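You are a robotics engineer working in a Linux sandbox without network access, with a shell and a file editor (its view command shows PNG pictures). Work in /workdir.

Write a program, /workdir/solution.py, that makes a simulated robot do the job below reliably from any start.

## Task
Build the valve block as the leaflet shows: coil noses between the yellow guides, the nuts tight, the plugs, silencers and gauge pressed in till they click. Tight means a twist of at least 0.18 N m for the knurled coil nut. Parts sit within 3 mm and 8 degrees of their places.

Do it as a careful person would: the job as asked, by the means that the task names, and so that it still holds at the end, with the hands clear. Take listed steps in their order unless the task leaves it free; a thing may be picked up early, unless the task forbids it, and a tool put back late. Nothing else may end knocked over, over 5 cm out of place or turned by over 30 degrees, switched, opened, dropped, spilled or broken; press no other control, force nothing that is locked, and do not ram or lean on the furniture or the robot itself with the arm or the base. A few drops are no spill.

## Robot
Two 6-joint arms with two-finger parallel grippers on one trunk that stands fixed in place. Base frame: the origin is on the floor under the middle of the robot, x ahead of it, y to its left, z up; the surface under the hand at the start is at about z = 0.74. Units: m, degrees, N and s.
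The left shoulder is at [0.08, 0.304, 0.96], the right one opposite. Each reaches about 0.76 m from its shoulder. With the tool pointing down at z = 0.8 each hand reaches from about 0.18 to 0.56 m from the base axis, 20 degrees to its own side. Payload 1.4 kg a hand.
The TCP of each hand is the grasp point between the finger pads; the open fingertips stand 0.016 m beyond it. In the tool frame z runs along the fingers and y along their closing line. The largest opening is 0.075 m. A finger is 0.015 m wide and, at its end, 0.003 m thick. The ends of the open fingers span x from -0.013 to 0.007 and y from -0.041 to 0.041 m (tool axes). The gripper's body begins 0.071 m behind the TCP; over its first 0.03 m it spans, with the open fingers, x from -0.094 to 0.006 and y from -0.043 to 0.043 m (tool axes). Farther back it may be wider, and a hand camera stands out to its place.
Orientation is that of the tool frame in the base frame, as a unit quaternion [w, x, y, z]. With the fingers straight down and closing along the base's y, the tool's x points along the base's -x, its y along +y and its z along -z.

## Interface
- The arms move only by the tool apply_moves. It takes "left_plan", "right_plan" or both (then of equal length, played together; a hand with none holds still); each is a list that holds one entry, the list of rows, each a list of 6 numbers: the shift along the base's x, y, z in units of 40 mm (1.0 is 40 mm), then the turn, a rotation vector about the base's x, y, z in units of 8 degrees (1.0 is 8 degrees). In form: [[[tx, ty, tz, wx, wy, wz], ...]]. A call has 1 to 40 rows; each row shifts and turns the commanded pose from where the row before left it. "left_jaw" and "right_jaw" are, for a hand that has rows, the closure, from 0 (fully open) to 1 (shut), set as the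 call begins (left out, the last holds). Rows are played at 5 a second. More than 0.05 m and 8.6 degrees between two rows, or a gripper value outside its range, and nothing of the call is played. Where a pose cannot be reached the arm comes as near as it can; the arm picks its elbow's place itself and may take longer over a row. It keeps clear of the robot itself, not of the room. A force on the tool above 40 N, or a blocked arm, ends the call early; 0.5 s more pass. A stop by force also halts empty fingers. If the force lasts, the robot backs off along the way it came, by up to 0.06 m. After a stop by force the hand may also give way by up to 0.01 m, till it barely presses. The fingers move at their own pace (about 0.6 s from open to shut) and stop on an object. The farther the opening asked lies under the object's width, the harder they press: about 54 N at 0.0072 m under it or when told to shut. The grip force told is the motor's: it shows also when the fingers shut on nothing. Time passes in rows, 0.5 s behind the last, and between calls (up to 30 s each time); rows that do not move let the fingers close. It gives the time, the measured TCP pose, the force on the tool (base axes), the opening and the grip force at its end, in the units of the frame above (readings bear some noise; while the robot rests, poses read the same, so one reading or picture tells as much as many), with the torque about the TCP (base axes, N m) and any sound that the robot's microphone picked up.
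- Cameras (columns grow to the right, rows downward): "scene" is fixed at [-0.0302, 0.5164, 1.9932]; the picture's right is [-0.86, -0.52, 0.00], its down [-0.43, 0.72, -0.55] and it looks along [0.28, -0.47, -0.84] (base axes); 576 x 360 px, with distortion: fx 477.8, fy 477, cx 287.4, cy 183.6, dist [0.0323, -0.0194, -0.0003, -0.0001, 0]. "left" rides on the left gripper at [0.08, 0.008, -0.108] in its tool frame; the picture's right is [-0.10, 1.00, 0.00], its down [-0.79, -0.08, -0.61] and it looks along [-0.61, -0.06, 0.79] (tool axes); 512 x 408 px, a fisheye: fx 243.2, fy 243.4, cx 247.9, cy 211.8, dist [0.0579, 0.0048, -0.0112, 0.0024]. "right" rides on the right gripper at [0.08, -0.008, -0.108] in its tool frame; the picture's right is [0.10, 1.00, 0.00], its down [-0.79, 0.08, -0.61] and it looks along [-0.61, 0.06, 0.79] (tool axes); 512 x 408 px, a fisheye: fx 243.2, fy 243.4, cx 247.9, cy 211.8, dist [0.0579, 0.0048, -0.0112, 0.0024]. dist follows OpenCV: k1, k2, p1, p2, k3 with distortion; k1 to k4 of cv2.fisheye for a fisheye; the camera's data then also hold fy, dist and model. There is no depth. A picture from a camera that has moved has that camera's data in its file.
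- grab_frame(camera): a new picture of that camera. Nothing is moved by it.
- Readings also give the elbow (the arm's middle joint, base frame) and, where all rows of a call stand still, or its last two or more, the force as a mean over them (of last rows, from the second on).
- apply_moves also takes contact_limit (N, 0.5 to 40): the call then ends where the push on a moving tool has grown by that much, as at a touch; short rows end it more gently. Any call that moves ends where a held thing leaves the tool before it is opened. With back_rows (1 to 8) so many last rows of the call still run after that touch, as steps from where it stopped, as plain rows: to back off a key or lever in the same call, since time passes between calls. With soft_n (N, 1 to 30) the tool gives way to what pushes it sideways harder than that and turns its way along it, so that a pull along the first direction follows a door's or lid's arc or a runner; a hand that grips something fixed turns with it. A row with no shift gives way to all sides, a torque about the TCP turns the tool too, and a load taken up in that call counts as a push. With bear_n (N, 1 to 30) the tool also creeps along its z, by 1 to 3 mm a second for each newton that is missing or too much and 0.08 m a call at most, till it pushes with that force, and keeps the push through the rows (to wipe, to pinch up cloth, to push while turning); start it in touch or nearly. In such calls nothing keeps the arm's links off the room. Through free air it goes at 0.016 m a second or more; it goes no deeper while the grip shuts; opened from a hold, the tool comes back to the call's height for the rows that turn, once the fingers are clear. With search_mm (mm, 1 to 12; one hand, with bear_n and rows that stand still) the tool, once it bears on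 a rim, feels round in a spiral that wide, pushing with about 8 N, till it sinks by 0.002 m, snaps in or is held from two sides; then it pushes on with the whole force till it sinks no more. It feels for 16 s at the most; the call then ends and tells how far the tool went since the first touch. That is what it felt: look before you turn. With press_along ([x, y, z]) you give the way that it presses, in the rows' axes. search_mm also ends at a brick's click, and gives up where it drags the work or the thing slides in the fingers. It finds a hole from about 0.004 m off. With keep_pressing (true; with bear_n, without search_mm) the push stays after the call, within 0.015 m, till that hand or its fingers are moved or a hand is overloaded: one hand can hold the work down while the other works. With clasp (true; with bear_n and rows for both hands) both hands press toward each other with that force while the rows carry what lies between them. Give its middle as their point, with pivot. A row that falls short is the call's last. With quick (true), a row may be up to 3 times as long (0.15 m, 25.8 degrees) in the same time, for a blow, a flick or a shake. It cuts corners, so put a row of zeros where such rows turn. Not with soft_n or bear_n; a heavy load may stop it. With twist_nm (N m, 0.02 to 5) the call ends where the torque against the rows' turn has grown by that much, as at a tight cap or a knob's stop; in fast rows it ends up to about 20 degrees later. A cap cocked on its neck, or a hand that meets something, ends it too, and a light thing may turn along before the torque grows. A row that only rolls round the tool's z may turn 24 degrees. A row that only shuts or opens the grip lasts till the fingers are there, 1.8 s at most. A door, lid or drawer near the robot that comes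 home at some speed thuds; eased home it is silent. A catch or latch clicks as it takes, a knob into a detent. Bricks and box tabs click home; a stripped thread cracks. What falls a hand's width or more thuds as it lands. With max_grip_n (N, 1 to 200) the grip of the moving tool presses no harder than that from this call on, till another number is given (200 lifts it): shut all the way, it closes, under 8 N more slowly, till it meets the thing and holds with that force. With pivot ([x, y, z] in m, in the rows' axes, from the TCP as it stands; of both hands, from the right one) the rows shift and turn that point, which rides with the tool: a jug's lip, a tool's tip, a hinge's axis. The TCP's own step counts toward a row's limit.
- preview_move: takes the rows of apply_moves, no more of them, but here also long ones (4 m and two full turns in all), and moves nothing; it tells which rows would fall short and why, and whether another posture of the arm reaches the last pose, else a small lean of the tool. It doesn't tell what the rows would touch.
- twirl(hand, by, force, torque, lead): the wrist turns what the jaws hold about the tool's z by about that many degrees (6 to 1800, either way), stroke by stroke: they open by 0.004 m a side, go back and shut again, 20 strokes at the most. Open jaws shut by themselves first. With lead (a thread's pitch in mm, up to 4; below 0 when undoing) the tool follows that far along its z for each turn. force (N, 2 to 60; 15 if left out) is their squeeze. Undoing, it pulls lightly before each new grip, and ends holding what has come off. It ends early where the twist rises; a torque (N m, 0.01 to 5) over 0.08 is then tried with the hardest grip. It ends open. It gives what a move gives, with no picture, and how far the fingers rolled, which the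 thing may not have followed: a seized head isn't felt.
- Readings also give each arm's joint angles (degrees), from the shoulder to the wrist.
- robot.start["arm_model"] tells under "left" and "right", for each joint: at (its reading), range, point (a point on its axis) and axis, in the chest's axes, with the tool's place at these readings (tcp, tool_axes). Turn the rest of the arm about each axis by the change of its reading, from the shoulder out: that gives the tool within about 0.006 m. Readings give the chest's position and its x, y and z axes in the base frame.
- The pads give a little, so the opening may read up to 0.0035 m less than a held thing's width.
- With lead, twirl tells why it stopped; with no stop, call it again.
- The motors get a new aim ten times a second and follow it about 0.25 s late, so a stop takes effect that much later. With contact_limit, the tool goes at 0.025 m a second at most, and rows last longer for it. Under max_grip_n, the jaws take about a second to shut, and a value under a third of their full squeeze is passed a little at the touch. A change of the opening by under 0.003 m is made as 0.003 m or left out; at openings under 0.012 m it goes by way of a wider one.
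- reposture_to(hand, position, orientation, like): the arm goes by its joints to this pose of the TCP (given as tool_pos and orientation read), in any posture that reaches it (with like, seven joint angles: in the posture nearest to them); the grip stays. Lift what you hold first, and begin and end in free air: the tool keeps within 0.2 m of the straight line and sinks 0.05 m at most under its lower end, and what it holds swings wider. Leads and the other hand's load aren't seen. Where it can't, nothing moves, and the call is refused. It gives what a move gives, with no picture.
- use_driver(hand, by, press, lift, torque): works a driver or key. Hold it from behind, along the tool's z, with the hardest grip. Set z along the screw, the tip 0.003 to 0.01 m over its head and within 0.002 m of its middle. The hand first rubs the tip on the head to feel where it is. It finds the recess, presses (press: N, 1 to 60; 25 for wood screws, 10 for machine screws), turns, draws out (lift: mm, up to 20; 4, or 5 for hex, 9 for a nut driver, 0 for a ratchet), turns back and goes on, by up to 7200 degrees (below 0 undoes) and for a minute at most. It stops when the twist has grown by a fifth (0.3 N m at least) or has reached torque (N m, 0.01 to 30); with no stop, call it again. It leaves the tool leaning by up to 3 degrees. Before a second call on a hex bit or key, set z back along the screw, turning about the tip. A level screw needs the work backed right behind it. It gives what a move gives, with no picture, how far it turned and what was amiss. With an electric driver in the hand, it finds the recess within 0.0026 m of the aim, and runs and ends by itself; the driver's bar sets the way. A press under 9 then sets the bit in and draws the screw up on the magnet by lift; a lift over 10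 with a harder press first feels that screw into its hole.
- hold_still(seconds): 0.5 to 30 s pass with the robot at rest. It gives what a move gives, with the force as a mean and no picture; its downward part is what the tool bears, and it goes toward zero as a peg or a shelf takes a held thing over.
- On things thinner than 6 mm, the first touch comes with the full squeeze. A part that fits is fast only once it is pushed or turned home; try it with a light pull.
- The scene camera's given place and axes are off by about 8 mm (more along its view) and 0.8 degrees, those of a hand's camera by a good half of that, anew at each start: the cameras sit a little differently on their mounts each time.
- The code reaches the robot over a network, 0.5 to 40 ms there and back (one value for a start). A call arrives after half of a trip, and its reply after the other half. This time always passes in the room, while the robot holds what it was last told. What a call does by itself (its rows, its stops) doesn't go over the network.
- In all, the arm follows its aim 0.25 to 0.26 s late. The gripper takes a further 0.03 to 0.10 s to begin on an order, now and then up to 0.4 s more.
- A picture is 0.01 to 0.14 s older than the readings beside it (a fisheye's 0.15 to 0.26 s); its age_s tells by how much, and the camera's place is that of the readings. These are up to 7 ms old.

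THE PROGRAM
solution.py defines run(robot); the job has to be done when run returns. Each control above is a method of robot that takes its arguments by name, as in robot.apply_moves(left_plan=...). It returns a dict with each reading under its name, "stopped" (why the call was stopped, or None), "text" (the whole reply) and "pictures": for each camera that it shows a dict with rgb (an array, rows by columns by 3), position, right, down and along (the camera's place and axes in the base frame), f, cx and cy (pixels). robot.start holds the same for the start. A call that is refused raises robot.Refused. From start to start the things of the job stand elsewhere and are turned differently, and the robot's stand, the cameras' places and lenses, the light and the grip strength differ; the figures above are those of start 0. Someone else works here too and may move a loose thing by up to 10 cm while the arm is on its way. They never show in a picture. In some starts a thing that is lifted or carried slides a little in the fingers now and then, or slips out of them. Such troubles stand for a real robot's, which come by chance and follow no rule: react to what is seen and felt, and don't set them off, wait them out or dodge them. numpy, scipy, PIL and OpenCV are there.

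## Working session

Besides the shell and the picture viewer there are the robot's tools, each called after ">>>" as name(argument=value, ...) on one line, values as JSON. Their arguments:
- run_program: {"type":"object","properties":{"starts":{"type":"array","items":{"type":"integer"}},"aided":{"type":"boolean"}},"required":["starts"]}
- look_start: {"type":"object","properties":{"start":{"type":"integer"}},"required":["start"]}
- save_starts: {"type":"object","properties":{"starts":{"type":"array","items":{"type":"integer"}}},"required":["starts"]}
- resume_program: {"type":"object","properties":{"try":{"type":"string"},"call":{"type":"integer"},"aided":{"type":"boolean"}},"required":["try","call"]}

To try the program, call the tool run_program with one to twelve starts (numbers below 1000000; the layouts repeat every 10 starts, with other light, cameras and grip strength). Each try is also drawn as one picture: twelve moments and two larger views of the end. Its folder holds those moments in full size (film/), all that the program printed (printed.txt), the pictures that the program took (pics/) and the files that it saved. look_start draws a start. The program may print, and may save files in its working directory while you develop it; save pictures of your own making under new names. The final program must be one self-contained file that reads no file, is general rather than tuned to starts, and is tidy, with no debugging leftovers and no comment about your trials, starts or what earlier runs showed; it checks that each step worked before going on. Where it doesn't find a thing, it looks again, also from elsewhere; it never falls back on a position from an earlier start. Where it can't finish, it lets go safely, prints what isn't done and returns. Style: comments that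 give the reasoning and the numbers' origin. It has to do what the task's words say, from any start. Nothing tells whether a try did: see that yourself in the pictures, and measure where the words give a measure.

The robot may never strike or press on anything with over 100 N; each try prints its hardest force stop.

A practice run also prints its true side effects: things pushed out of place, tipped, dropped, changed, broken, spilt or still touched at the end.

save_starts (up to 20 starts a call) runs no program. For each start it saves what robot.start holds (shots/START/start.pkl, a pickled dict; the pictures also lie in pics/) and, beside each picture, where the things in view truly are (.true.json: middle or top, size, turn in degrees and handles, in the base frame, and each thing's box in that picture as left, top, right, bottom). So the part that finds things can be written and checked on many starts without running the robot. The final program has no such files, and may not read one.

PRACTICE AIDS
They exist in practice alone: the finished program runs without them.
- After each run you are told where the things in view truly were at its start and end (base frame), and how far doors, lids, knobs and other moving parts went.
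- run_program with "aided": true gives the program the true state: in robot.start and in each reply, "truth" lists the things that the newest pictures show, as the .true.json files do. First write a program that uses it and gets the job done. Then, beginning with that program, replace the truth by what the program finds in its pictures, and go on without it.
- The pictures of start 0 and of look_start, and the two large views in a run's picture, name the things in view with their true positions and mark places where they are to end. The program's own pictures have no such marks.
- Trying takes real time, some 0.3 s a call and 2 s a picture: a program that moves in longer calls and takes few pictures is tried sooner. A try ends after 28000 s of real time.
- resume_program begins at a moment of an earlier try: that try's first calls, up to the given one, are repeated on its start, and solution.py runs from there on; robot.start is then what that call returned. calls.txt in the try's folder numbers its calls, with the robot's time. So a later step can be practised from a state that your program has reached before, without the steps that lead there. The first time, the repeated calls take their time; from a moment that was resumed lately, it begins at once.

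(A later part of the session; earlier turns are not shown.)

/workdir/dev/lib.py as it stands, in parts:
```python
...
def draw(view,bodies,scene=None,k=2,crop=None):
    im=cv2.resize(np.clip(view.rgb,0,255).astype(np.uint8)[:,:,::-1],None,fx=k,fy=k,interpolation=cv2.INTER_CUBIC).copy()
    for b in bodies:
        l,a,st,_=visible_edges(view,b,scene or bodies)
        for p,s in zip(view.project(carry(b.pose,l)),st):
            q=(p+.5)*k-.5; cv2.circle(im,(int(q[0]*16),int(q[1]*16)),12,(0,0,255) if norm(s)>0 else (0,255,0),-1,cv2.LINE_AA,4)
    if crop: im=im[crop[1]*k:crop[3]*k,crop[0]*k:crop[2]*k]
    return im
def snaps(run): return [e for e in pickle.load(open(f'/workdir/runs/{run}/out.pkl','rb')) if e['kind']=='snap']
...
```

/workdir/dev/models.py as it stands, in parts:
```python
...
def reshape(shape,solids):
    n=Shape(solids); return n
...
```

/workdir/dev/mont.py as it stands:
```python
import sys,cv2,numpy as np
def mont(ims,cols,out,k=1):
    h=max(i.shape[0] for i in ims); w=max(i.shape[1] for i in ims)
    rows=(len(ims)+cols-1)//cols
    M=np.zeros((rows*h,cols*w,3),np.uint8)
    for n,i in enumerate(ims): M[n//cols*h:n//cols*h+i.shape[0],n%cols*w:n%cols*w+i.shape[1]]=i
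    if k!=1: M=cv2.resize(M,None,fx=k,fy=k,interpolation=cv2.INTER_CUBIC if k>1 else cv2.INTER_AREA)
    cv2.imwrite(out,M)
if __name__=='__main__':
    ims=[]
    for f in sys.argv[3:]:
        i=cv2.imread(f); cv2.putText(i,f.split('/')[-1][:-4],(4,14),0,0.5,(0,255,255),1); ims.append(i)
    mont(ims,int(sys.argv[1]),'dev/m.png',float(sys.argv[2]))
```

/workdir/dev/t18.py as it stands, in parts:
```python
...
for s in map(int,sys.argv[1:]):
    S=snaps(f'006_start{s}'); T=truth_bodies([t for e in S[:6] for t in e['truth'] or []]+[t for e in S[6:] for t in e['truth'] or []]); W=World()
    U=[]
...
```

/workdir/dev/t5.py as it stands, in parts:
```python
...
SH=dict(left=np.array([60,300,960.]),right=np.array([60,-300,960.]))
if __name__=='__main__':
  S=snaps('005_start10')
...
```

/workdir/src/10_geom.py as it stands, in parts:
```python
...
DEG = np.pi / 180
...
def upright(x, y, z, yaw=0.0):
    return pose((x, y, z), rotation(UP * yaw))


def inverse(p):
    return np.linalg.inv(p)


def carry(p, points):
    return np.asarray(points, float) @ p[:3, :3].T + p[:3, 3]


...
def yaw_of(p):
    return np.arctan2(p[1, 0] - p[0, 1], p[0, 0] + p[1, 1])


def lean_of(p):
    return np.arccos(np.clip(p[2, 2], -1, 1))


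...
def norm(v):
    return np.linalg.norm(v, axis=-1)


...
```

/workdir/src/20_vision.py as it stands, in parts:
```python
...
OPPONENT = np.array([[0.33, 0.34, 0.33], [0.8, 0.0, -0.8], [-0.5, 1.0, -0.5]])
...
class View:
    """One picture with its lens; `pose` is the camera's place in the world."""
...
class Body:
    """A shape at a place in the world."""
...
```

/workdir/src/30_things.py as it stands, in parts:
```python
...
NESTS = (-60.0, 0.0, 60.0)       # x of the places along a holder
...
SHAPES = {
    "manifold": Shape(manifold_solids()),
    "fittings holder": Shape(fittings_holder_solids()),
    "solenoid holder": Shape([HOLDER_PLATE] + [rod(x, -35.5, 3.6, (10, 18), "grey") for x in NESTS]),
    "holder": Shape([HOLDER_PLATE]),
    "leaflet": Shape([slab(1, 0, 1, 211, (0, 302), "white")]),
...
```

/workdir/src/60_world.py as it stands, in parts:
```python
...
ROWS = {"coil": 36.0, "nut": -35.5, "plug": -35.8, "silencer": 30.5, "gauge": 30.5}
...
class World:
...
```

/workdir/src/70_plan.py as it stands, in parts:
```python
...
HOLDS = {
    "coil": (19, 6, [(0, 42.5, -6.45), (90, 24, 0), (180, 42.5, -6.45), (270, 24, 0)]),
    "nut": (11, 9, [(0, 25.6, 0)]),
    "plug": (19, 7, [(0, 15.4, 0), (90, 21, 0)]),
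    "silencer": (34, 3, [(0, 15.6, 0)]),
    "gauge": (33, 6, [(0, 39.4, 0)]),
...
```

>>> run_program(starts=[18,10], aided=true)

```text
start 18: the program ran to its end; ended at 77 s after 22 calls; force stops 0; side effects: vb coil holder is still touched; picture: runs/008_start18/film.png
truly, at the start (base frame, m): valve manifold middle [0.404, -0.239, 0.791], turned -179.0 degrees; solenoid coil middle [0.447, 0.153, 0.765], turned -53.0 degrees; solenoid coil middle [0.483, 0.105, 0.765], turned -53.0 degrees; solenoid coil middle [0.521, 0.036, 0.765], turned 81.0 degrees; knurled coil nut middle [0.394, 0.113, 0.758], turned -53.0 degrees; knurled coil nut middle [0.432, 0.052, 0.759], turned 114.0 degrees; knurled coil nut middle [0.467, 0.018, 0.758], turned -53.0 degrees; indicator plug middle [0.367, -0.372, 0.764], turned -79.0 degrees; indicator plug middle [0.356, -0.417, 0.764], turned 15.0 degrees; indicator plug middle [0.389, -0.49, 0.764], turned -79.0 degrees; silencer middle [0.432, -0.36, 0.773], turned -79.0 degrees; silencer middle [0.443, -0.419, 0.773], turned -79.0 degrees; pressure gauge middle [0.454, -0.478, 0.771], turned -79.0 degrees; solenoid holder middle [0.459, 0.087, 0.749], turned -53.0 degrees; fittings holder middle [0.413, -0.425, 0.752], turned -79.0 degrees
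truly, at the end (base frame, m): valve manifold middle [0.404, -0.239, 0.791], turned -179.0 degrees; solenoid coil middle [0.447, 0.153, 0.765], turned -53.0 degrees; solenoid coil middle [0.483, 0.105, 0.765], turned -53.0 degrees; solenoid coil middle [0.518, 0.025, 0.765], turned 79.0 degrees; knurled coil nut middle [0.394, 0.113, 0.758], turned -53.0 degrees; knurled coil nut middle [0.432, 0.052, 0.759], turned 114.0 degrees; knurled coil nut middle [0.467, 0.018, 0.758], turned -53.0 degrees; indicator plug middle [0.367, -0.372, 0.764], turned -79.0 degrees; indicator plug middle [0.356, -0.417, 0.764], turned 15.0 degrees; indicator plug middle [0.389, -0.49, 0.764], turned -79.0 degrees; silencer middle [0.432, -0.36, 0.773], turned -79.0 degrees; silencer middle [0.443, -0.419, 0.773], turned -79.0 degrees; pressure gauge middle [0.454, -0.478, 0.771], turned -79.0 degrees; solenoid holder middle [0.459, 0.087, 0.749], turned -53.0 degrees; leaflet middle [0.718, -0.133, 0.873], turned -87.0 degrees
File "solution.py", line 1477, in fetch
    self.take(arm, part, grip, place)
    ~~~~~~~~~^^^^^^^^^^^^^^^^^^^^^^^^
  File "solution.py", line 1503, in g
    r=f(s,*a,**k)
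  File "solution.py", line 1434, in take
    raise Trouble(f"the {part.name} was moved")
<run_path>.Trouble: the coil was moved

start 10: the program ran to its end; ended at 245 s after 169 calls; force stops 0; side effects: vb plug2 is still touched; picture: runs/008_start10/film.png
truly, at the start (base frame, m): valve manifold middle [0.448, -0.192, 0.791], turned 7.0 degrees; solenoid coil middle [0.538, 0.142, 0.765], turned -73.0 degrees; solenoid coil middle [0.555, 0.085, 0.765], turned -73.0 degrees; solenoid coil middle [0.572, 0.027, 0.765], turned -73.0 degrees; knurled coil nut middle [0.474, 0.123, 0.758], turned -73.0 degrees; knurled coil nut middle [0.492, 0.066, 0.758], turned -73.0 degrees; knurled coil nut middle [0.509, 0.023, 0.759], turned 107.0 degrees; indicator plug middle [0.455, -0.372, 0.764], turned -90.0 degrees; indicator plug middle [0.445, -0.417, 0.764], turned -118.0 degrees; indicator plug middle [0.443, -0.496, 0.764], turned 96.0 degrees; silencer middle [0.521, -0.372, 0.773], turned -90.0 degrees; silencer middle [0.522, -0.432, 0.773], turned -90.0 degrees; pressure gauge middle [0.522, -0.492, 0.771], turned -90.0 degrees; fittings holder middle [0.492, -0.432, 0.752], turned -90.0 degrees; solenoid holder middle [0.526, 0.076, 0.749], turned -73.0 degrees
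truly, at the end (base frame, m): valve manifold middle [0.448, -0.192, 0.791], turned 7.0 degrees; solenoid coil middle [0.538, 0.142, 0.765], turned -73.0 degrees; solenoid coil middle [0.555, 0.085, 0.765], turned -73.0 degrees; solenoid coil middle [0.387, -0.18, 0.817], turned 7.0 degrees; knurled coil nut middle [0.474, 0.123, 0.758], turned -73.0 degrees; knurled coil nut middle [0.492, 0.066, 0.758], turned -73.0 degrees; knurled coil nut middle [0.387, -0.174, 0.847], turned -129.0 degrees; indicator plug middle [0.455, -0.372, 0.764], turned -90.0 degrees; indicator plug middle [0.395, -0.238, 0.805], turned 8.0 degrees; indicator plug middle [0.443, -0.496, 0.764], turned 96.0 degrees; silencer middle [0.521, -0.372, 0.773], turned -90.0 degrees; silencer middle [0.522, -0.432, 0.773], turned -90.0 degrees; pressure gauge middle [0.522, -0.492, 0.771], turned -90.0 degrees; fittings holder middle [0.492, -0.432, 0.752], turned -90.0 degrees; leaflet middle [0.744, -0.196, 0.873], turned -93.0 degrees; solenoid holder middle [0.526, 0.076, 0.749], turned -73.0 degrees
call last):
  File "solution.py", line 1557, in run
    insert(job,job.fetch(kind,seat),seat)
    ~~~~~~^^^^^^^^^^^^^^^^^^^^^^^^^^^^^^^
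  File "solution.py", line 1537, in insert
    else: L('NOT IN'); raise Trouble('not in')
                       ^^^^^^^^^^^^^^^^^^^^^^^
<run_path>.Trouble: not in
```

```bash
cd /workdir && cut -c1-210 runs/008_start10/log.txt | grep -v '^  ' | head -130
```

```text
[2 2] survey
[3 3]   play l 6 tool [ 398.5  301.8 1004.8] F [-6.   0.  -4.1] lag [-0.19  0.46 -0.63  0.27 -0.2  -0.1 ] w 75.0
[5 5]   play r 7 tool [ 400.  -300.9 1005.3] F [-3.8 -0.4 -3.2] lag [ 0.25 -0.26  0.4  -0.39 -0.27  0.23] w 75.0
[7 8]   play l 12 tool [ 419.4   68.9 1005.5] F [-1.2  0.5 -0.7] lag [ 0.13  0.17 -0.17  0.18  0.08  0.01] w 75.0
[9 11]   play l 12 tool [ 399.1  299.5 1003.7] F [ 1.6 -0.1 -0.6] lag [ 0.25 -0.11 -0.17 -0.09 -0.38  0.11] w 75.0
[10 17]   play r 12 tool [ 420.1  -68.7 1006.6] F [-2.2 -2.  -1.6] lag [-0.07 -0.08  0.48 -0.17 -0.2   0.05] w 75.0
[12 20]   play r 12 tool [ 399.5 -300.7 1003. ] F [1.4 0.1 0. ] lag [ 0.01 -0.06 -0.38  0.2   0.24 -0.08] w 75.0
[12 20] take_stock
[12 20] look_at  230 0
[12 20] park right
[13 29]   play r 22 tool [ 216.85 -519.34  989.82] F [ 1.3 -0.7  0. ] lag [-0.08 -0.26  0.17 -0.31 -0.01 -0.14] w 75.0
[14 32]   play l 16 tool [507.9   70.8  867.61] F [-3.7  1.2 -0.6] lag [-0.09 -0.37  1.06 -0.32 -0.01 -0.18] w 75.0
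[15 32]   look [] tool [509.15  68.12 865.37] local [ 0.14  0.21 -0.53 -0.03 -0.09  0.12]  
[15 32] look_at  230 0
[15 32] park left
[16 46]   play l 21 tool [331.95 299.13 988.97] F [ 0.9 -0.7  0.1] lag [ 0.4  -0.23 -0.04  0.41 -0.4   0.2 ] w 75.0
[17 50]   play r 22 tool [ 514.79 -420.57  874.08] F [-2.4  1.2 -0.4] lag [ 0.01  0.65 -0.73  0.32 -0.18  0.1 ] w 75.0
[18 50]   look [] tool [ 514.28 -421.49  873.41] local [-0.05  0.44 -0.16 -0.04 -0.03 -0.18]  
[18 50] look_at  230 45
[19 56]   play r 8 tool [ 504.67 -422.13  868.9 ] F [ 1.9 -0.6  0.3] lag [-0.13 -0.55  0.07  0.07  0.64 -0.58] w 75.0
[20 56]   look ['pl', 'pl', 'pl', 'si', 'ga'] tool [ 504.74 -421.52  867.53] local [-0.08 -0.14 -0.66  0.24 -0.03 -0.06]  
[20 56] look_at  230 -45
[21 63]   play r 13 tool [ 523.44 -425.99  873.57] F [-3.   1.7 -0.1] lag [-0.27  0.12  0.07 -0.01 -0.1  -0.04] w 75.0
[22 63]   look ['pl', 'pl', 'pl', 'si', 'ga'] tool [ 523.51 -425.67  873.1 ] local [-0.26 -0.2  -0.78 -0.04 -0.25 -0.03]  
[22 63] stock [('manifold', array([ 455., -195.,  740.])), ('leaflet', array([ 653.5, -184.5,  746. ])), ('solenoid holder', array([521.17,  77.39, 740.  ])), ('fittings holder', array([ 508.75, -432.8 ,  740. 
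[22 63] fetch coil [ 393.33 -179.27  802.7 ]
[22 63] take right coil w24 tilt30 [576.51  32.46 749.82]
[23 68]   play r 20 tool [573.32  32.94 821.47] F [-3.9 -2.4 -0.3] lag [-0.05  0.49 -0.5   0.3  -0.22 -0.42] w 35.0
[24 68]   look ['co', 'co', 'co', 'nu', 'nu', 'nu'] tool [569.48  30.51 818.74] local [-0.99  1.32  0.28 -0.1  -0.16 -0.18]  
[25 70]   play r 6 tool [572.94  31.41 787.76] F [-9.5 -6.7 -0.4] lag [ 0.02  0.31 -1.05  0.49 -0.15 -0.06] w 35.0
[26 70]   look ['co', 'co', 'co', 'nu', 'nu', 'nu'] tool [573.86  32.53 788.43] local [ 0.31  0.48  0.1  -0.04 -0.04 -0.14]  
[27 72]   play r 4 tool [573.05  31.66 770.4 ] F [4.4 3.3 0.7] lag [-0.04 -0.93  1.2  -0.87 -0.07  0.07] w 35.0
[28 73]   play r 2 tool [573.91  31.73 773.66] F [ 2.2  2.2 -0.3] lag [-0.03 -0.2  -0.6   0.21 -0.13  0.07] w 35.0
[29 74]   play r 1 tool [576.04  33.18 779.68] F [-3.9 -2.8  0.7] lag [ 0.04 -0.23  0.7  -0.61 -0.27 -0.09] w 23.6
[30 76]   play r 7 tool [575.68  33.81 804.19] F [-9.4 -6.3 -0.6] lag [-0.11 -0.89  1.53 -0.95  0.17 -0.09] w 23.6
[31 76]   look ['co', 'co', 'co', 'nu', 'nu', 'nu'] tool [575.89  33.16 803.89] local [ 0.21  0.93 -0.01 -0.12 -0.04 -0.11] grip [  14.35    0.07   24.76  110.13 -110.23  -30.46]
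[31 76] carry_to right [ 393.33 -179.27  802.7 ] 50.7
[32 82]   play r 24 tool [ 393.61 -178.63  882.55] F [-0.2 -0.3  0.8] lag [-0.41 -0.04  0.3  -0.19  0.58 -0.51] w 23.6
[33 82]   look ['co'] tool [ 395.41 -176.02  883.12] local [ 1.    0.02 -0.06 -0.03  0.01  0.07] grip [  14.64    0.08   24.28  109.32 -109.56  -30.79]
[34 84]   play r 5 foot [-1.62  0.28 39.85] lean [0.46 0.46] yaw -0.2 F [-2.1  0.8 -0.3] lag [-0.32 -0.19 -0.11  0.06  0.43 -0.52] w 23.6
[35 84]   look ['co'] foot [-1.38  0.29 39.58] lean [0.52 0.66] yaw 0.2 local [ 1.08 -0.14 -0.56 -0.03 -0.04  0.14] grip [  14.98    0.05   23.85  108.94 -109.61  -30.7 ]
[36 85]   play r 2 foot [-0.57 -0.28 40.11] lean [0.35 0.16] yaw 0.0 F [-1.1 -0.1 -1. ] lag [-0.35 -0.54  0.02 -0.09  0.54 -0.49] w 23.6
[37 86]   play r 2 foot [ 1.22 -0.57 41.38] lean [-0.31  0.01] yaw -0.0 F [ 0.9  1.6 -0.1] lag [-0.26 -0.52 -0.09  0.27  0.59 -0.43] w 23.6
[38 87]   play r 2 foot [-0.64  0.21 41.98] lean [ 0.01 -0.11] yaw 0.3 F [ 0.2  0.8 -1.8] lag [-0.24 -0.48 -0.1   0.06  0.46 -0.07] w 23.6
[39 88]   play r 2 foot [-0.85  0.17 41.88] lean [ 0.21 -0.01] yaw -0.1 F [-1.6  1.1  0. ] lag [-0.27 -0.46 -0.08 -0.13  0.43 -0.19] w 23.6
[40 89]   play r 2 foot [ 0.15 -0.08 41.84] lean [-0.06 -0.1 ] yaw -0.1 F [-3.1 -0.3 -1.2] lag [-0.2  -0.41 -0.14 -0.06  0.34 -0.19] w 23.6
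[41 89]   look ['co'] foot [-0.17 -0.14 41.97] lean [0.26 0.07] yaw -0.0 local [ 1.18 -0.25 -0.56  0.06 -0.07  0.13] grip [  15.02    0.12   23.78  108.87 -109.4   -30.61]
[42 91]   play r 7 foot [ 0.17 -0.   31.9 ] lean [ 0.21 -0.28] yaw 0.0 F [-0.3 -0.2  1. ] lag [-0.02 -0.14  0.44 -0.6   0.03  0.05] w 23.6
[42 91] IN after 0
[43 91]   look ['co'] foot [ 0.44 -0.17 32.11] lean [ 0.21 -0.28] yaw -0.1 local [ 1.11 -0.09 -0.37 -0.02 -0.08  0.12] grip [  15.05    0.08   23.78  108.95 -109.28  -30.52]
[44 94]   play r 9 foot [0.43 1.31 5.4 ] lean [ 0.26 -0.53] yaw 0.0 F [ 0.1 -0.7  0.3] lag [-0.1   0.2   0.29 -0.5  -0.25 -0.03] w 23.6
[45 95]   play r 3 foot [-0.84  1.66  2.24] lean [ 0.48 -0.43] yaw 0.1 F [-0.7  0.2 -0.2] lag [-0.12  0.27  0.16  0.2  -0.54  0.02] w 23.6
[46 96]   play r 3 foot [-0.78  1.49 -0.45] lean [ 0.53 -0.38] yaw 0.2 F [2.6 0.8 3.1] lag [ 0.    0.68  0.65  0.25 -1.18  0.11] w 23.6
[47 97]   play r 3 foot [-0.9   1.29 -0.86] lean [ 0.52 -0.2 ] yaw 0.3 F [-0.7 -0.7  6. ] lag [-0.07  1.51  1.04 -0.05 -1.64 -0.01] w 23.6
[48 97]   look ['co'] foot [-0.49  0.83  0.24] lean [ 0.41 -0.23] yaw 0.1 local [ 0.92  0.25  0.43 -0.17  0.08  0.02] grip [  15.16    0.11   23.46  108.89 -109.14  -30.65]
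[48 97] let_go right home
[49 98]   play r 2 foot [-0.15  1.96  1.09] lean [ 0.22 -0.39] yaw 0.2 F [-1.4 -0.7  0.6] lag [-0.11  0.18 -0.07  0.15 -0.14 -0.09] w 23.6
[50 99]   play r 1 foot [-0.4   1.61  1.  ] lean [ 0.22 -0.39] yaw 0.1 F [ 0.6 -0.2  0.7] lag [-0.05  0.21 -0.15  0.15 -0.14 -0.03] w 35.5
[51 101]   play r 6 tool [ 392.86 -177.01  863.08] F [ 0.6  0.1 -0.9] lag [-0.07 -0.54 -0.16  0.59 -0.   -0.13] w 35.5
[52 101]   look [] tool [ 392.94 -177.94  861.89] local [-0.22  0.14 -0.1  -0.04 -0.04  0.01]  
[53 101]   look [] tool [ 392.95 -177.98  861.92] local [-0.24  0.15 -0.05 -0.03 -0.03  0.01]  
[53 101] FINAL coil [-0.55  1.36 -0.77  0.11  0.43  0.29] 0.7153846153846154
[53 101] fetch nut [ 393.33 -179.27  832.2 ]
[53 101] take right nut w25.6 tilt-10 [506.68  22.9  750.24]
[54 109]   play r 28 tool [507.77  22.3  813.27] F [ 6.1  3.  -0.5] lag [ 0.18 -0.34  0.15  0.21 -0.33  0.2 ] w 35.5
[55 109]   look ['co', 'co', 'nu', 'nu', 'nu'] tool [509.35  21.28 813.85] local [ 1.25 -1.2   0.48 -0.02  0.19  0.24]  
[56 111]   play r 6 tool [508.01  22.97 787.63] F [-0.1 -1.3 -0.1] lag [ 0.32 -0.03  0.29 -0.39 -0.38  0.56] w 35.5
[57 111]   look ['co', 'co', 'nu', 'nu', 'nu'] tool [507.76  22.79 787.27] local [ 1.46 -0.96  0.19 -0.13  0.26  0.23]  
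[58 112]   play r 4 tool [510.71  23.96 774.76] F [-5.9 -3.4  0.8] lag [ 0.09 -0.61  2.31 -1.64  0.22  0.39] w 35.5
[59 113]   play r 2 tool [509.2   24.57 769.46] F [ 6.1  3.  -0.9] lag [ 0.12 -0.98  1.34 -0.89  0.1   0.3 ] w 35.5
[60 115]   play r 1 tool [509.28  24.86 769.71] F [-0.2  0.1  0.2] lag [ 0.07 -0.71  0.87 -0.52  0.19  0.09] w 24.7
[61 117]   play r 7 tool [509.94  23.94 790.3 ] F [-2.3 -1.2 -0.5] lag [ 0.11 -1.02  0.84 -0.19 -0.    0.04] w 24.7
[62 117]   look ['nu', 'co', 'co', 'nu', 'nu'] tool [509.11  24.43 789.37] local [ 0.93 -0.5  -0.55 -0.18  0.2   0.1 ] grip [ -1.8   -0.82  18.12 110.26 130.81  11.45]
[62 117] carry_to right [ 393.33 -179.27  832.2 ] 21.2
[64 128]   play r 26 tool [ 393.14 -176.29  874.07] F [0.7 0.5 0.6] lag [ 0.09 -0.13  0.92 -0.81 -0.33 -0.27] w 24.7
[65 128]   look ['nu'] tool [ 392.44 -174.64  873.22] local [ 0.66  0.56 -0.17  0.07  0.16 -0.05] grip [ -1.96  -0.23  18.52 111.87 132.78   9.05]
[66 130]   play r 5 foot [ 0.03  0.74 11.26] lean [-0.34 -0.49] yaw -0.2 F [ 0.6  1.  -0.6] lag [ 0.01 -0.58  0.5  -0.51  0.2  -0.2 ] w 24.7
[67 130]   look ['nu'] foot [ 0.97 -0.31 10.76] lean [-0.02 -1.09] yaw 0.1 local [ 1.77  0.06 -0.34 -0.07  0.32  0.15] grip [ -1.79   0.02  18.7  112.34 133.33   8.38]
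[68 131]   play r 2 foot [ 0.27 -0.07 11.64] lean [-0.19 -0.17] yaw -0.1 F [ 0.8  1.2 -1.5] lag [-0.03 -0.86  0.74 -0.74  0.22 -0.36] w 24.7
[69 131]   look ['nu'] foot [ 0.15 -0.03 11.55] lean [-0.12 -0.23] yaw -0.1 local [ 1.72  0.21 -0.42 -0.1   0.3   0.15] grip [ -1.79   0.1   18.75 112.36 133.37   8.36]
[70 133]   play r 7 foot [-0.2  -0.99  5.81] lean [-0.18  0.1 ] yaw 0.3 F [-0.7 -0.9  2.3] lag [-0.07  0.27  0.77 -1.11  0.05 -0.09] w 24.7
[70 133] IN after 0
[71 133]   look ['nu'] foot [ 0.27 -0.4   6.46] lean [-0.22 -0.24] yaw 0.3 local [ 1.29 -0.19  0.23 -0.    0.31  0.16] grip [ -1.79   0.11  18.94 112.54 133.58   8.07]
[72 134]   play r 3 foot [ 0.92 -0.98  6.87] lean [-0.32 -0.17] yaw 0.4 F [ 0.5 -1.8  2.8] lag [-0.09  0.67  0.44 -0.85  0.55  0.06] w 24.7
[73 136]   play r 3 foot [ 1.35 -1.64  5.82] lean [-0.59  0.04] yaw 0.4 F [-0.7 -0.2  3.4] lag [ 0.04  0.87  0.77 -1.16  0.98  0.01] w 24.7
[74 136]   look ['nu'] foot [ 0.52 -0.73  5.23] lean [-0.26 -1.22] yaw 0.3 local [ 0.61  0.33  0.18 -0.11  0.2   0.01] grip [ -1.78   0.05  19.62 113.13 134.25   6.9 ]
[75 137]   play r 3 foot [1.14 0.22 5.3 ] lean [-0.52 -1.67] yaw -11.5 F [-5.2 -3.9  1.2] lag [-0.15  0.6   0.38 -1.09  1.27 -0.04] w 24.7
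[76 138]   play r 3 foot [ 0.17 -0.16  5.12] lean [-0.59 -1.39] yaw -23.0 F [0.2 1.  2.2] lag [-0.17  0.69  0.24 -0.96  1.14  0.51] w 24.7
[77 139]   play r 3 foot [0.95 0.28 4.71] lean [-0.84 -1.22] yaw -35.3 F [-3.3 -1.   1.7] lag [-0.13  0.75  0.05 -1.03  0.94  0.23] w 24.7
[78 140]   play r 3 foot [ 1.26 -0.43  4.92] lean [-1.05 -1.16] yaw -47.1 F [-5.9 -4.2  3.2] lag [-0.31  0.63  0.25 -1.34  0.85  0.19] w 24.7
[79 142]   play r 3 foot [0.89 0.08 4.91] lean [-1.08 -0.99] yaw -58.8 F [-3.1 -0.6  2.2] lag [-0.32  0.67  0.22 -1.35  0.81  0.52] w 24.7
[79 142] let_go right home
[80 142]   play r 2 foot [1.63 0.38 5.45] lean [-1.25 -1.18] yaw -58.6 F [-0.6  0.2 -0.1] lag [-0.07 -0.03  0.1  -0.31  0.1   0.07] w 24.7
[81 143]   play r 1 foot [-0.01 -0.76  6.08] lean [-0.97 -0.94] yaw -58.7 F [-2.7 -1.3  0.3] lag [-0.06 -0.04  0.39 -0.23  0.01  0.05] w 36.6
[82 145]   play r 6 tool [ 394.9  -177.91  890.34] F [ 0.2  0.2 -0.4] lag [-0.03 -0.77  0.5  -0.19  0.08  0.1 ] w 36.6
[83 145]   look ['pl'] tool [ 396.87 -177.08  889.39] local [ 2.31  0.37 -0.41  0.08  0.41  0.12]  
[84 145]   look ['pl'] tool [ 396.87 -177.11  889.22] local [ 2.33  0.39 -0.56  0.06  0.44  0.13]  
[84 145] FINAL nut [ -0.02  -0.36   5.38   1.34  -0.42 -58.67] 0.76
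[84 145] fetch plug [ 404.48 -242.49  781.  ]
[84 145] take right plug w21 tilt15 [ 463.11 -420.72  750.08]
[85 150]   play r 17 tool [ 460.   -420.07  817.86] F [-0.5  0.4 -0.7] lag [ 0.08 -0.6   0.24 -0.17 -0.07  0.34] w 31.6
[86 150]   look ['pl', 'pl', 'pl', 'si', 'ga', 'si'] tool [ 457.89 -419.29  819.12] local [-0.38 -2.23 -0.53  0.19  0.08  0.24]  
[87 152]   play r 6 tool [ 460.85 -420.14  793.49] F [ 0.2  0.5 -0.7] lag [-0.01  0.22  0.09 -0.3   0.22  0.28] w 31.6
[88 152]   look ['pl', 'pl', 'pl', 'si', 'ga', 'si'] tool [ 460.75 -420.91  793.92] local [ 0.12 -1.45 -0.22  0.04  0.12  0.22]  
[89 154]   play r 5 tool [ 462.85 -420.85  779.3 ] F [ 0.8 -0.3  0.9] lag [-0.11  0.25  0.55 -0.66  0.42  0.31] w 31.6
[90 155]   play r 2 tool [ 460.09 -419.35  775.17] F [ 0.7 -0.2 -0.6] lag [-0.16  0.36  0.18 -0.42  0.57  0.17] w 31.6
[91 156]   play r 2 tool [ 459.99 -419.02  774.73] F [-0.9  0.2  0.7] lag [-0.05  0.41 -0.22 -0.11  0.21  0.11] w 31.6
[92 157]   play r 2 tool [ 463.2  -419.52  775.08] F [-0.2  0.8 -1. ] lag [-0.03  0.12  0.05  0.09 -0.02 -0.01] w 31.6
[93 158]   play r 2 tool [ 463.02 -419.84  774.95] F [ 0.8 -0.5 -0.4] lag [-0.06 -0.16  0.27  0.34 -0.01 -0.15] w 31.6
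[94 159]   play r 2 tool [ 458.18 -419.1   774.01] F [ 0.1  0.5 -1.2] lag [ 0.   -0.29  0.04  0.09 -0.09 -0.2 ] w 31.6
[95 160]   play r 2 tool [ 459.91 -419.74  775.19] F [ 0.3 -0.5 -0.7] lag [ 0.06 -0.18 -0.33  0.33 -0.13 -0.01] w 31.6
[96 160]   play r 2 tool [ 460.38 -419.33  775.39] F [ 0.1  0.1 -0.2] lag [ 0.03 -0.1  -0.59  0.48 -0.17  0.21] w 31.6
[97 162]   play r 1 tool [ 461.68 -419.5   777.47] F [-0.5  0.5 -0.3] lag [-0.05 -0.03 -0.11 -0.07 -0.03  0.15] w 21.3
[98 164]   play r 7 tool [ 460.42 -419.77  799.93] F [-1.   0.2 -0.5] lag [ 0.13 -0.47 -0.16  0.29 -0.12  0.1 ] w 21.3
[99 164]   look ['pl', 'pl', 'pl', 'si', 'si'] tool [ 460.34 -420.41  799.57] local [-0.05 -1.17 -0.6   0.01  0.05  0.12] grip [   4.79    0.02   25.78 -118.45 -118.92   16.4 ]
[99 164] carry_to right [ 404.48 -242.49  781.  ] 20.3
[100 171]   play r 18 tool [ 406.97 -246.83  829.41] F [0.4 0.4 0.9] lag [ 0.35  0.07  0.42 -0.39  0.11  0.24] w 21.3
[101 171]   look ['pl'] tool [ 406.28 -247.29  830.44] local [ 0.54 -0.31  0.09 -0.   -0.07 -0.  ] grip [   4.9     0.11   25.51 -118.35 -118.84   16.53]
[102 173]   play r 6 foot [-1.39  2.32 13.14] lean [ 0.19 -0.28] yaw -0.1 F [ 0.  -0.3  0.2] lag [ 0.24  0.14  0.3  -0.31  0.29  0.16] w 21.3
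[103 173]   look ['pl'] foot [-1.29  3.21 13.54] lean [ 0.28 -1.11] yaw -0.1 local [ 0.27 -0.28  0.48 -0.07 -0.12 -0.04] grip [   5.32    0.22   25.36 -117.92 -118.36   17.26]
[104 174]   play r 2 foot [-0.04 -0.69 11.41] lean [0.06 0.07] yaw 0.1 F [-0.1 -0.2  0.1] lag [ 0.16  0.19  0.25 -0.26  0.23  0.22] w 21.3
[105 175]   play r 2 foot [ 0.19  0.01 10.73] lean [-0.02 -0.  ] yaw 0.1 F [0.1 0.8 1.1] lag [ 0.16  0.12  0.2  -0.2   0.23  0.37] w 21.3
[106 175]   look ['pl'] foot [ 0.31 -0.56 10.82] lean [-0.09 -0.32] yaw 0.3 local [ 0.87 -0.4   0.43  0.01 -0.13  0.03] grip [   5.41    0.2    25.4  -117.78 -118.19   17.56]
[107 176]   play r 2 foot [ 0.67 -0.9  10.66] lean [-0.07  0.01] yaw 0.2 F [-1.1  0.5  0.5] lag [ 0.01  0.15  0.12 -0.25  0.21  0.47] w 21.3
[108 177]   play r 2 foot [ 0.37 -0.19 10.75] lean [-0.13 -0.15] yaw -0.1 F [-0.3  0.1 -0.2] lag [-0.11  0.11  0.17 -0.33  0.36  0.28] w 21.3
[109 179]   play r 7 foot [ 0.08 -0.43  6.32] lean [-0.18  0.27] yaw -0.1 F [-0.9  0.9  4.6] lag [-0.01  0.64  0.7  -1.52  0.08  0.31] w 21.3
[110 180]   play r 2 foot [ 0.39 -0.31  9.03] lean [-0.18  0.27] yaw -0.1 F [1.3 0.5 0. ] lag [ 0.1  -0.49 -0.18  0.49 -0.27  0.03] w 21.3
[111 181]   play r 2 foot [ 1.09  0.06 10.41] lean [-0.51  0.3 ] yaw -0.1 F [-3.   0.7 -1.1] lag [ 0.3  -0.78  0.13 -0.05 -0.59  0.14] w 21.3
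[112 182]   play r 2 foot [-0.75  0.22 12.48] lean [ 0.22 -0.16] yaw 0.1 F [ 1.3 -0.5 -1.1] lag [ 0.24 -0.52  0.21 -0.18 -0.42  0.13] w 21.3
[113 183]   play r 2 foot [-0.34 -0.59 11.77] lean [ 0.22 -0.17] yaw 0.1 F [ 0.5  0.3 -0.2] lag [ 0.03 -0.27  0.11 -0.08 -0.24 -0.02] w 21.3
```

```bash
cd /workdir && cut -c1-250 runs/008_start18/log.txt | grep -v '^  ' | tail -22
```

```text
[12 26]   play r 12 tool [ 399.1 -299.8 1004.2] F [ 2.5 -0.5  1.3] lag [-0.2  -0.01 -0.18 -0.06  0.38 -0.16] w 75.1
[12 26] take_stock
[12 26] look_at  230 0
[12 26] park right
[13 34]   play r 21 tool [ 216.71 -519.36  986.97] F [ 1.9 -1.3  0. ] lag [ 0.03 -0.39 -0.33  0.15 -0.26  0.24] w 75.1
[14 38]   play l 13 tool [477.71  70.01 871.58] F [-1.5  0.2  1.1] lag [-0.09 -0.14  0.5  -0.37  0.21 -0.21] w 75.1
[15 38]   look [] tool [479.08  67.8  866.13] local [ 1.29 -0.8  -0.8  -0.17 -0.22 -0.24]  
[15 38] look_at  230 0
[15 38] park left
[16 50]   play l 23 tool [331.13 300.88 990.02] F [ 0.8  0.  -0.3] lag [-0.3  -0.6   0.48 -0.25  0.2  -0.31] w 75.1
[17 53]   play r 15 tool [ 428.76 -431.68  872.63] F [-2.9  0.3  0.6] lag [ 0.35  0.13  0.03 -0.09 -0.28  0.26] w 75.1
[18 53]   look [] tool [ 429.03 -431.59  872.66] local [-0.05 -0.1  -0.11  0.06 -0.01 -0.03]  
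[18 53] stock [('manifold', array([ 422., -252.,  740.])), ('leaflet', array([ 641. , -152.5,  746. ])), ('solenoid holder', array([484.14,  76.23, 740.  ])), ('fittings holder', array([ 426.67, -437.44,  740.  ])), ('coil', array([540.39,  23.95, 74
[18 53] fetch coil [ 480.  -278.2  802.7]
[18 53] take right coil w24 tilt25 [540.39  23.95 749.88]
[19 63]   play r 22 tool [537.04  26.2  821.07] F [-2.  -2.1 -0.3] lag [-0.2   0.72 -1.07  0.7  -0.    0.05] w 34.9
[20 63]   look ['nu', 'co', 'co', 'nu'] tool [534.22  26.36 819.46] local [-0.58  0.11  0.05  0.   -0.07 -0.05]  
[21 77]   play r 7 tool [526.88  15.27 775.34] F [5.3 5.8 8.5] lag [-0.06  6.23 -3.46  5.81 -0.75 -0.17] w 34.9
[22 77]   look ['nu', 'nu', 'co', 'co'] tool [526.65  12.54 771.  ] local [-0.73  0.61 -0.29 -0.3   0.05 -0.  ]  
[22 77] Traceback (most recent call last):
<run_path>.Trouble: the coil was moved
```

```bash
cd /workdir && cat > dev/sv.py <<'E'
from lib import *
import sys
def load(run): return pickle.load(open(f'/workdir/runs/{run}/snaps.pkl','rb'))
def toview(e):
    v=View.__new__(View); v.focal,v.centre,v.dist=e['lens']; v.pose=e['cam']; v.rgb=cv2.imdecode(e['rgb'],1).astype(np.float32); v.image=v.rgb@OPPONENT.T.astype(np.float32)
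    v.free=np.unpackbits(e['free']).reshape(v.rgb.shape[:2])>0; return v
def tobodies(e):
    out=[]
    for n,p,s in e['bodies']: b=Body(n,SHAPES[n],p); b.state=s; out.append(b)
    return out
def toworld(e):
    W=World(); B=tobodies(e); W.manifold=B[0]; W.leaflet=([b for b in B if b.name=='leaflet']+[None])[0]; W.holders=[b for b in B if 'holder' in b.name]; W.parts=[b for b in B if b.name in HOLDS]; return W
if __name__=='__main__':
    # sv.py run cols scale [crop=x0,y0,x1,y1] [raw] calls...
    S=load(sys.argv[1]); cols=int(sys.argv[2]); k=int(sys.argv[3]); crop=None; ims=[]; raw=False
    for a in sys.argv[4:]:
        if a.startswith('crop='): crop=list(map(int,a[5:].split(','))); continue
        if a=='raw': raw=not raw; continue
        e=min(S,key=lambda e:abs(e['n']-int(a))); B=tobodies(e)
        im=draw(toview(e),[] if raw else B,B,k=k,crop=crop).copy(); cv2.putText(im,str(e['n']),(4,16),0,0.6,(0,255,255),2); ims.append(im)
    mont(ims,cols,'/workdir/dev/m.png')
E
python3 dev/sv.py 008_start18 3 1 15 20 22 raw 15 20 22
```

```text
(no output)
```

View /workdir/dev/m.png

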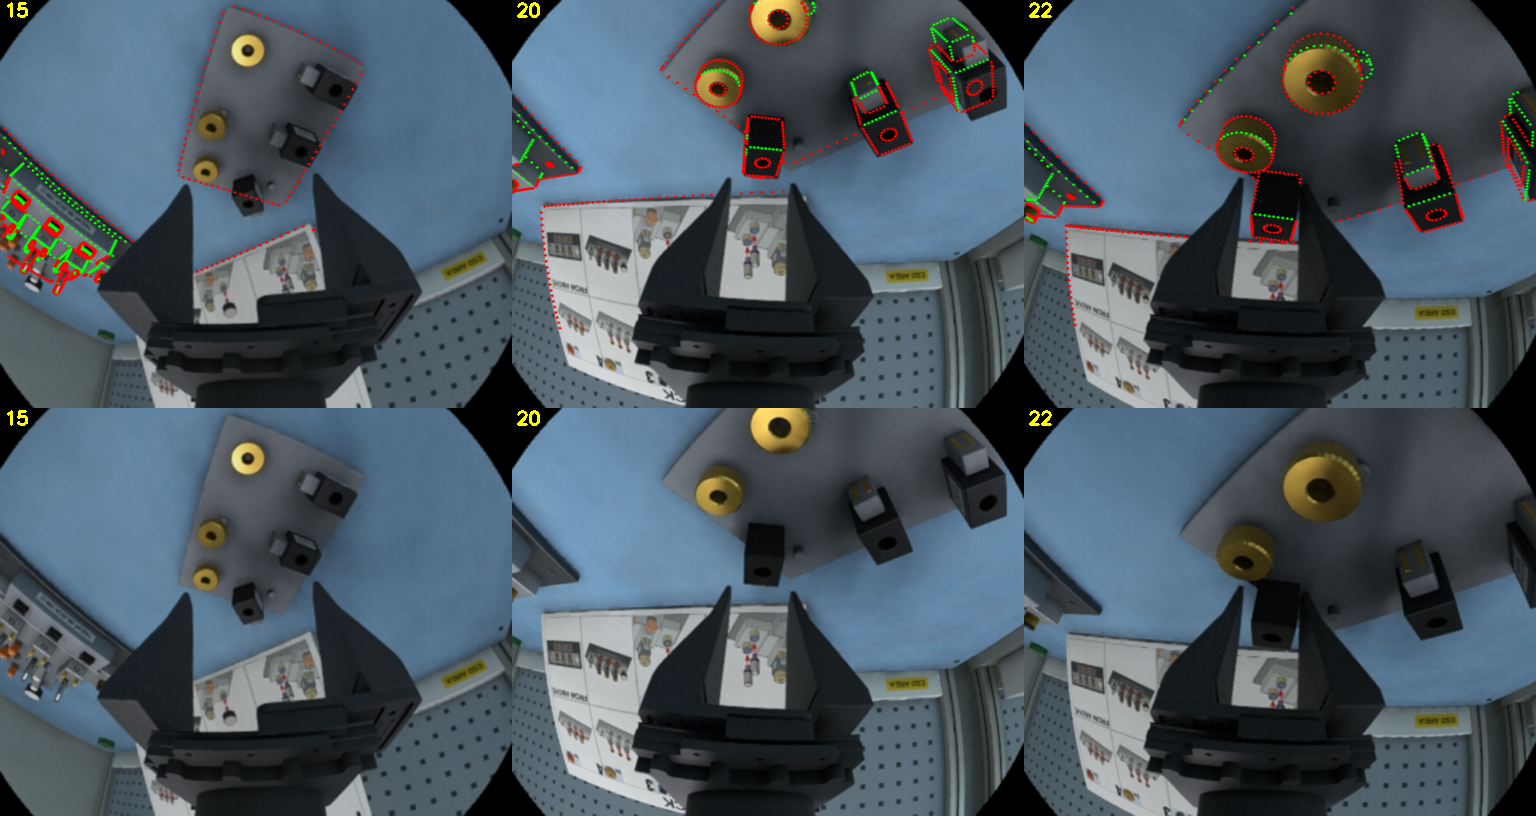

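```bash
cd /workdir && cat > dev/t19.py <<'E'
from sv import *
for s in range(10,20):
    S=snaps(f'006_start{s}'); T={}
    for e in S:
        for t in e['truth'] or []:
            if not any(k[0]==t['name'] and norm(np.subtract(k[1],t['centre']))<.006 for k in T): T[t['name'],tuple(t['centre'])]=t
    H={t['name']:upright(t['centre'][0]*1e3,t['centre'][1]*1e3,740,t['yaw']*DEG) for t in T.values() if 'holder' in t['name']}
    out=[]
    for t in T.values():
        n=NM.get(t['name'])
        if n in HOLDS:
            h=H['solenoid holder' if n in('coil','nut') else 'fittings holder']; p=carry(inverse(h),np.array(t['centre'])*1e3)
            if abs(p[1]-ROWS[n]+6*(n=='coil'))>3 or min(abs(p[0]-np.array(NESTS)))>3 or t['tilt']: out.append(f"{n}({p[0]:.0f},{p[1]:.0f},{p[2]:.0f}) t{t['tilt']} {t['foot_top_z']}")
    print(s,*out,sep='  ')
S=load('008_start18')
for e in S: print(e['n'],[(n,p[:3,3].round(1),round(yaw_of(p)/DEG),round(lean_of(p)/DEG,1)) for n,p,_ in e['bodies'] if n in('coil','solenoid holder')])
E
python3 dev/t19.py
```

```text
10  nut(46,-32,19) t6 [0.749, 0.768]  plug(-15,-47,24) t0 [0.75, 0.778]  plug(64,-49,24) t0 [0.75, 0.778]
11  nut(-79,-23,18) t0 [0.75, 0.766]
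12  nut(5,-54,18) t0 [0.75, 0.766]  nut(65,-56,18) t0 [0.75, 0.766]
13  nut(-41,-53,18) t0 [0.75, 0.766]  plug(15,-55,24) t0 [0.75, 0.778]
14  coil(-49,24,25) t0 [0.75, 0.78]  nut(8,-54,18) t0 [0.75, 0.766]
15  nut(42,-55,18) t0 [0.75, 0.766]  plug(-18,-48,24) t0 [0.75, 0.778]
16  coil(4,16,25) t0 [0.75, 0.78]  nut(-70,-23,19) t4 [0.749, 0.768]  plug(-57,-18,24) t0 [0.75, 0.778]  silencer(-17,28,33) t0 [0.75, 0.796]
17  nut(-51,-49,18) t3 [0.749, 0.767]  silencer(11,43,33) t0 [0.75, 0.796]
18  coil(78,19,25) t0 [0.75, 0.78]  nut(12,-43,19) t6 [0.749, 0.769]  plug(-19,-54,24) t0 [0.75, 0.778]
19  nut(43,-31,18) t0 [0.75, 0.766]
15 []
18 [('solenoid holder', array([484.1,  76.2, 740. ]), -54, np.float64(0.0)), ('coil', array([540.4,  23.9, 749.9]), 78, np.float64(0.1)), ('coil', array([515.4,  96.8, 749.9]), -54, np.float64(0.5)), ('coil', array([480.8, 145.6, 749.9]), -55, np.float64(1.0))]
20 [('solenoid holder', array([484.1,  76.2, 740. ]), -54, np.float64(0.0)), ('coil', array([546.1,  23.8, 750.2]), 75, np.float64(2.0)), ('coil', array([521.9, 105.2, 750.1]), -55, np.float64(2.8)), ('coil', array([480.8, 145.6, 749.9]), -55, np.float64(1.0))]
22 [('solenoid holder', array([485. ,  74.6, 740. ]), -54, np.float64(0.0)), ('coil', array([538.1,  11.9, 750. ]), 78, np.float64(0.3)), ('coil', array([515. ,  96.8, 750.6]), -54, np.float64(0.5)), ('coil', array([481.6, 144. , 749.9]), -55, np.float64(1.0))]
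```

```bash
cd /workdir && grep 'play r 7' runs/008_start10/log.txt | tail -10 | cut -c1-170; python3 dev/sv.py 008_start10 2 4 crop=150,70,350,260 106 raw 106 raw 71 raw 71
```

```text
[109 179]   play r 7 foot [ 0.08 -0.43  6.32] lean [-0.18  0.27] yaw -0.1 F [-0.9  0.9  4.6] lag [-0.01  0.64  0.7  -1.52  0.08  0.31] w 21.3
[117 188]   play r 7 foot [-1.4  -0.69  7.24] lean [0.56 0.14] yaw 0.0 F [-1.5 -0.5  3.9] lag [ 0.03  1.12  0.23 -0.78 -0.05  0.01] w 21.3
[122 194]   play r 7 foot [-0.66  0.23  6.72] lean [0.3  0.24] yaw -0.1 F [-1.2  0.9  4.8] lag [ 0.07  0.96  0.32 -0.94 -0.46  0.23] w 21.3
[131 203]   play r 7 foot [-1.3  -0.12  7.33] lean [0.04 0.01] yaw -0.1 F [-1.1  0.   4.1] lag [ 0.1   0.85  0.67 -1.48  0.05 -0.2 ] w 21.3
[136 209]   play r 7 foot [ 0.69 -0.34  6.9 ] lean [0.26 0.07] yaw -0.3 F [-1.6  0.6  3.2] lag [ 0.08  1.05  0.25 -0.95  0.09  0.16] w 21.3
[141 215]   play r 7 foot [-1.22  1.31  7.26] lean [0.05 0.02] yaw -0.1 F [-0.9  0.1  5. ] lag [ 0.04  0.86  0.63 -1.45 -0.08  0.08] w 21.3
[145 219]   play r 7 foot [-1.24 -1.05  7.05] lean [ 0.32 -0.1 ] yaw 0.2 F [-0.4 -0.5  3.8] lag [ 0.23  0.89  0.54 -1.15 -0.29  0.42] w 21.3
[150 225]   play r 7 foot [-0.15  0.01  7.05] lean [0.22 0.34] yaw -0.2 F [-0.6  0.1  4.5] lag [ 0.06  0.94  0.45 -1.12 -0.31 -0.02] w 21.3
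[160 236]   play r 7 foot [-2.01 -0.32  7.79] lean [ 0.23 -0.  ] yaw 0.0 F [-0.6  0.4  3.5] lag [ 0.22  0.97  0.62 -1.37 -0.05  0.46] w 21.3
[168 244]   play r 7 foot [-0.26 -0.83  6.99] lean [ 0.25 -0.01] yaw 0.2 F [ 0.5 -0.7  3.7] lag [ 0.04  0.86  0.56 -1.23 -0.07  0.11] w 21.3
```

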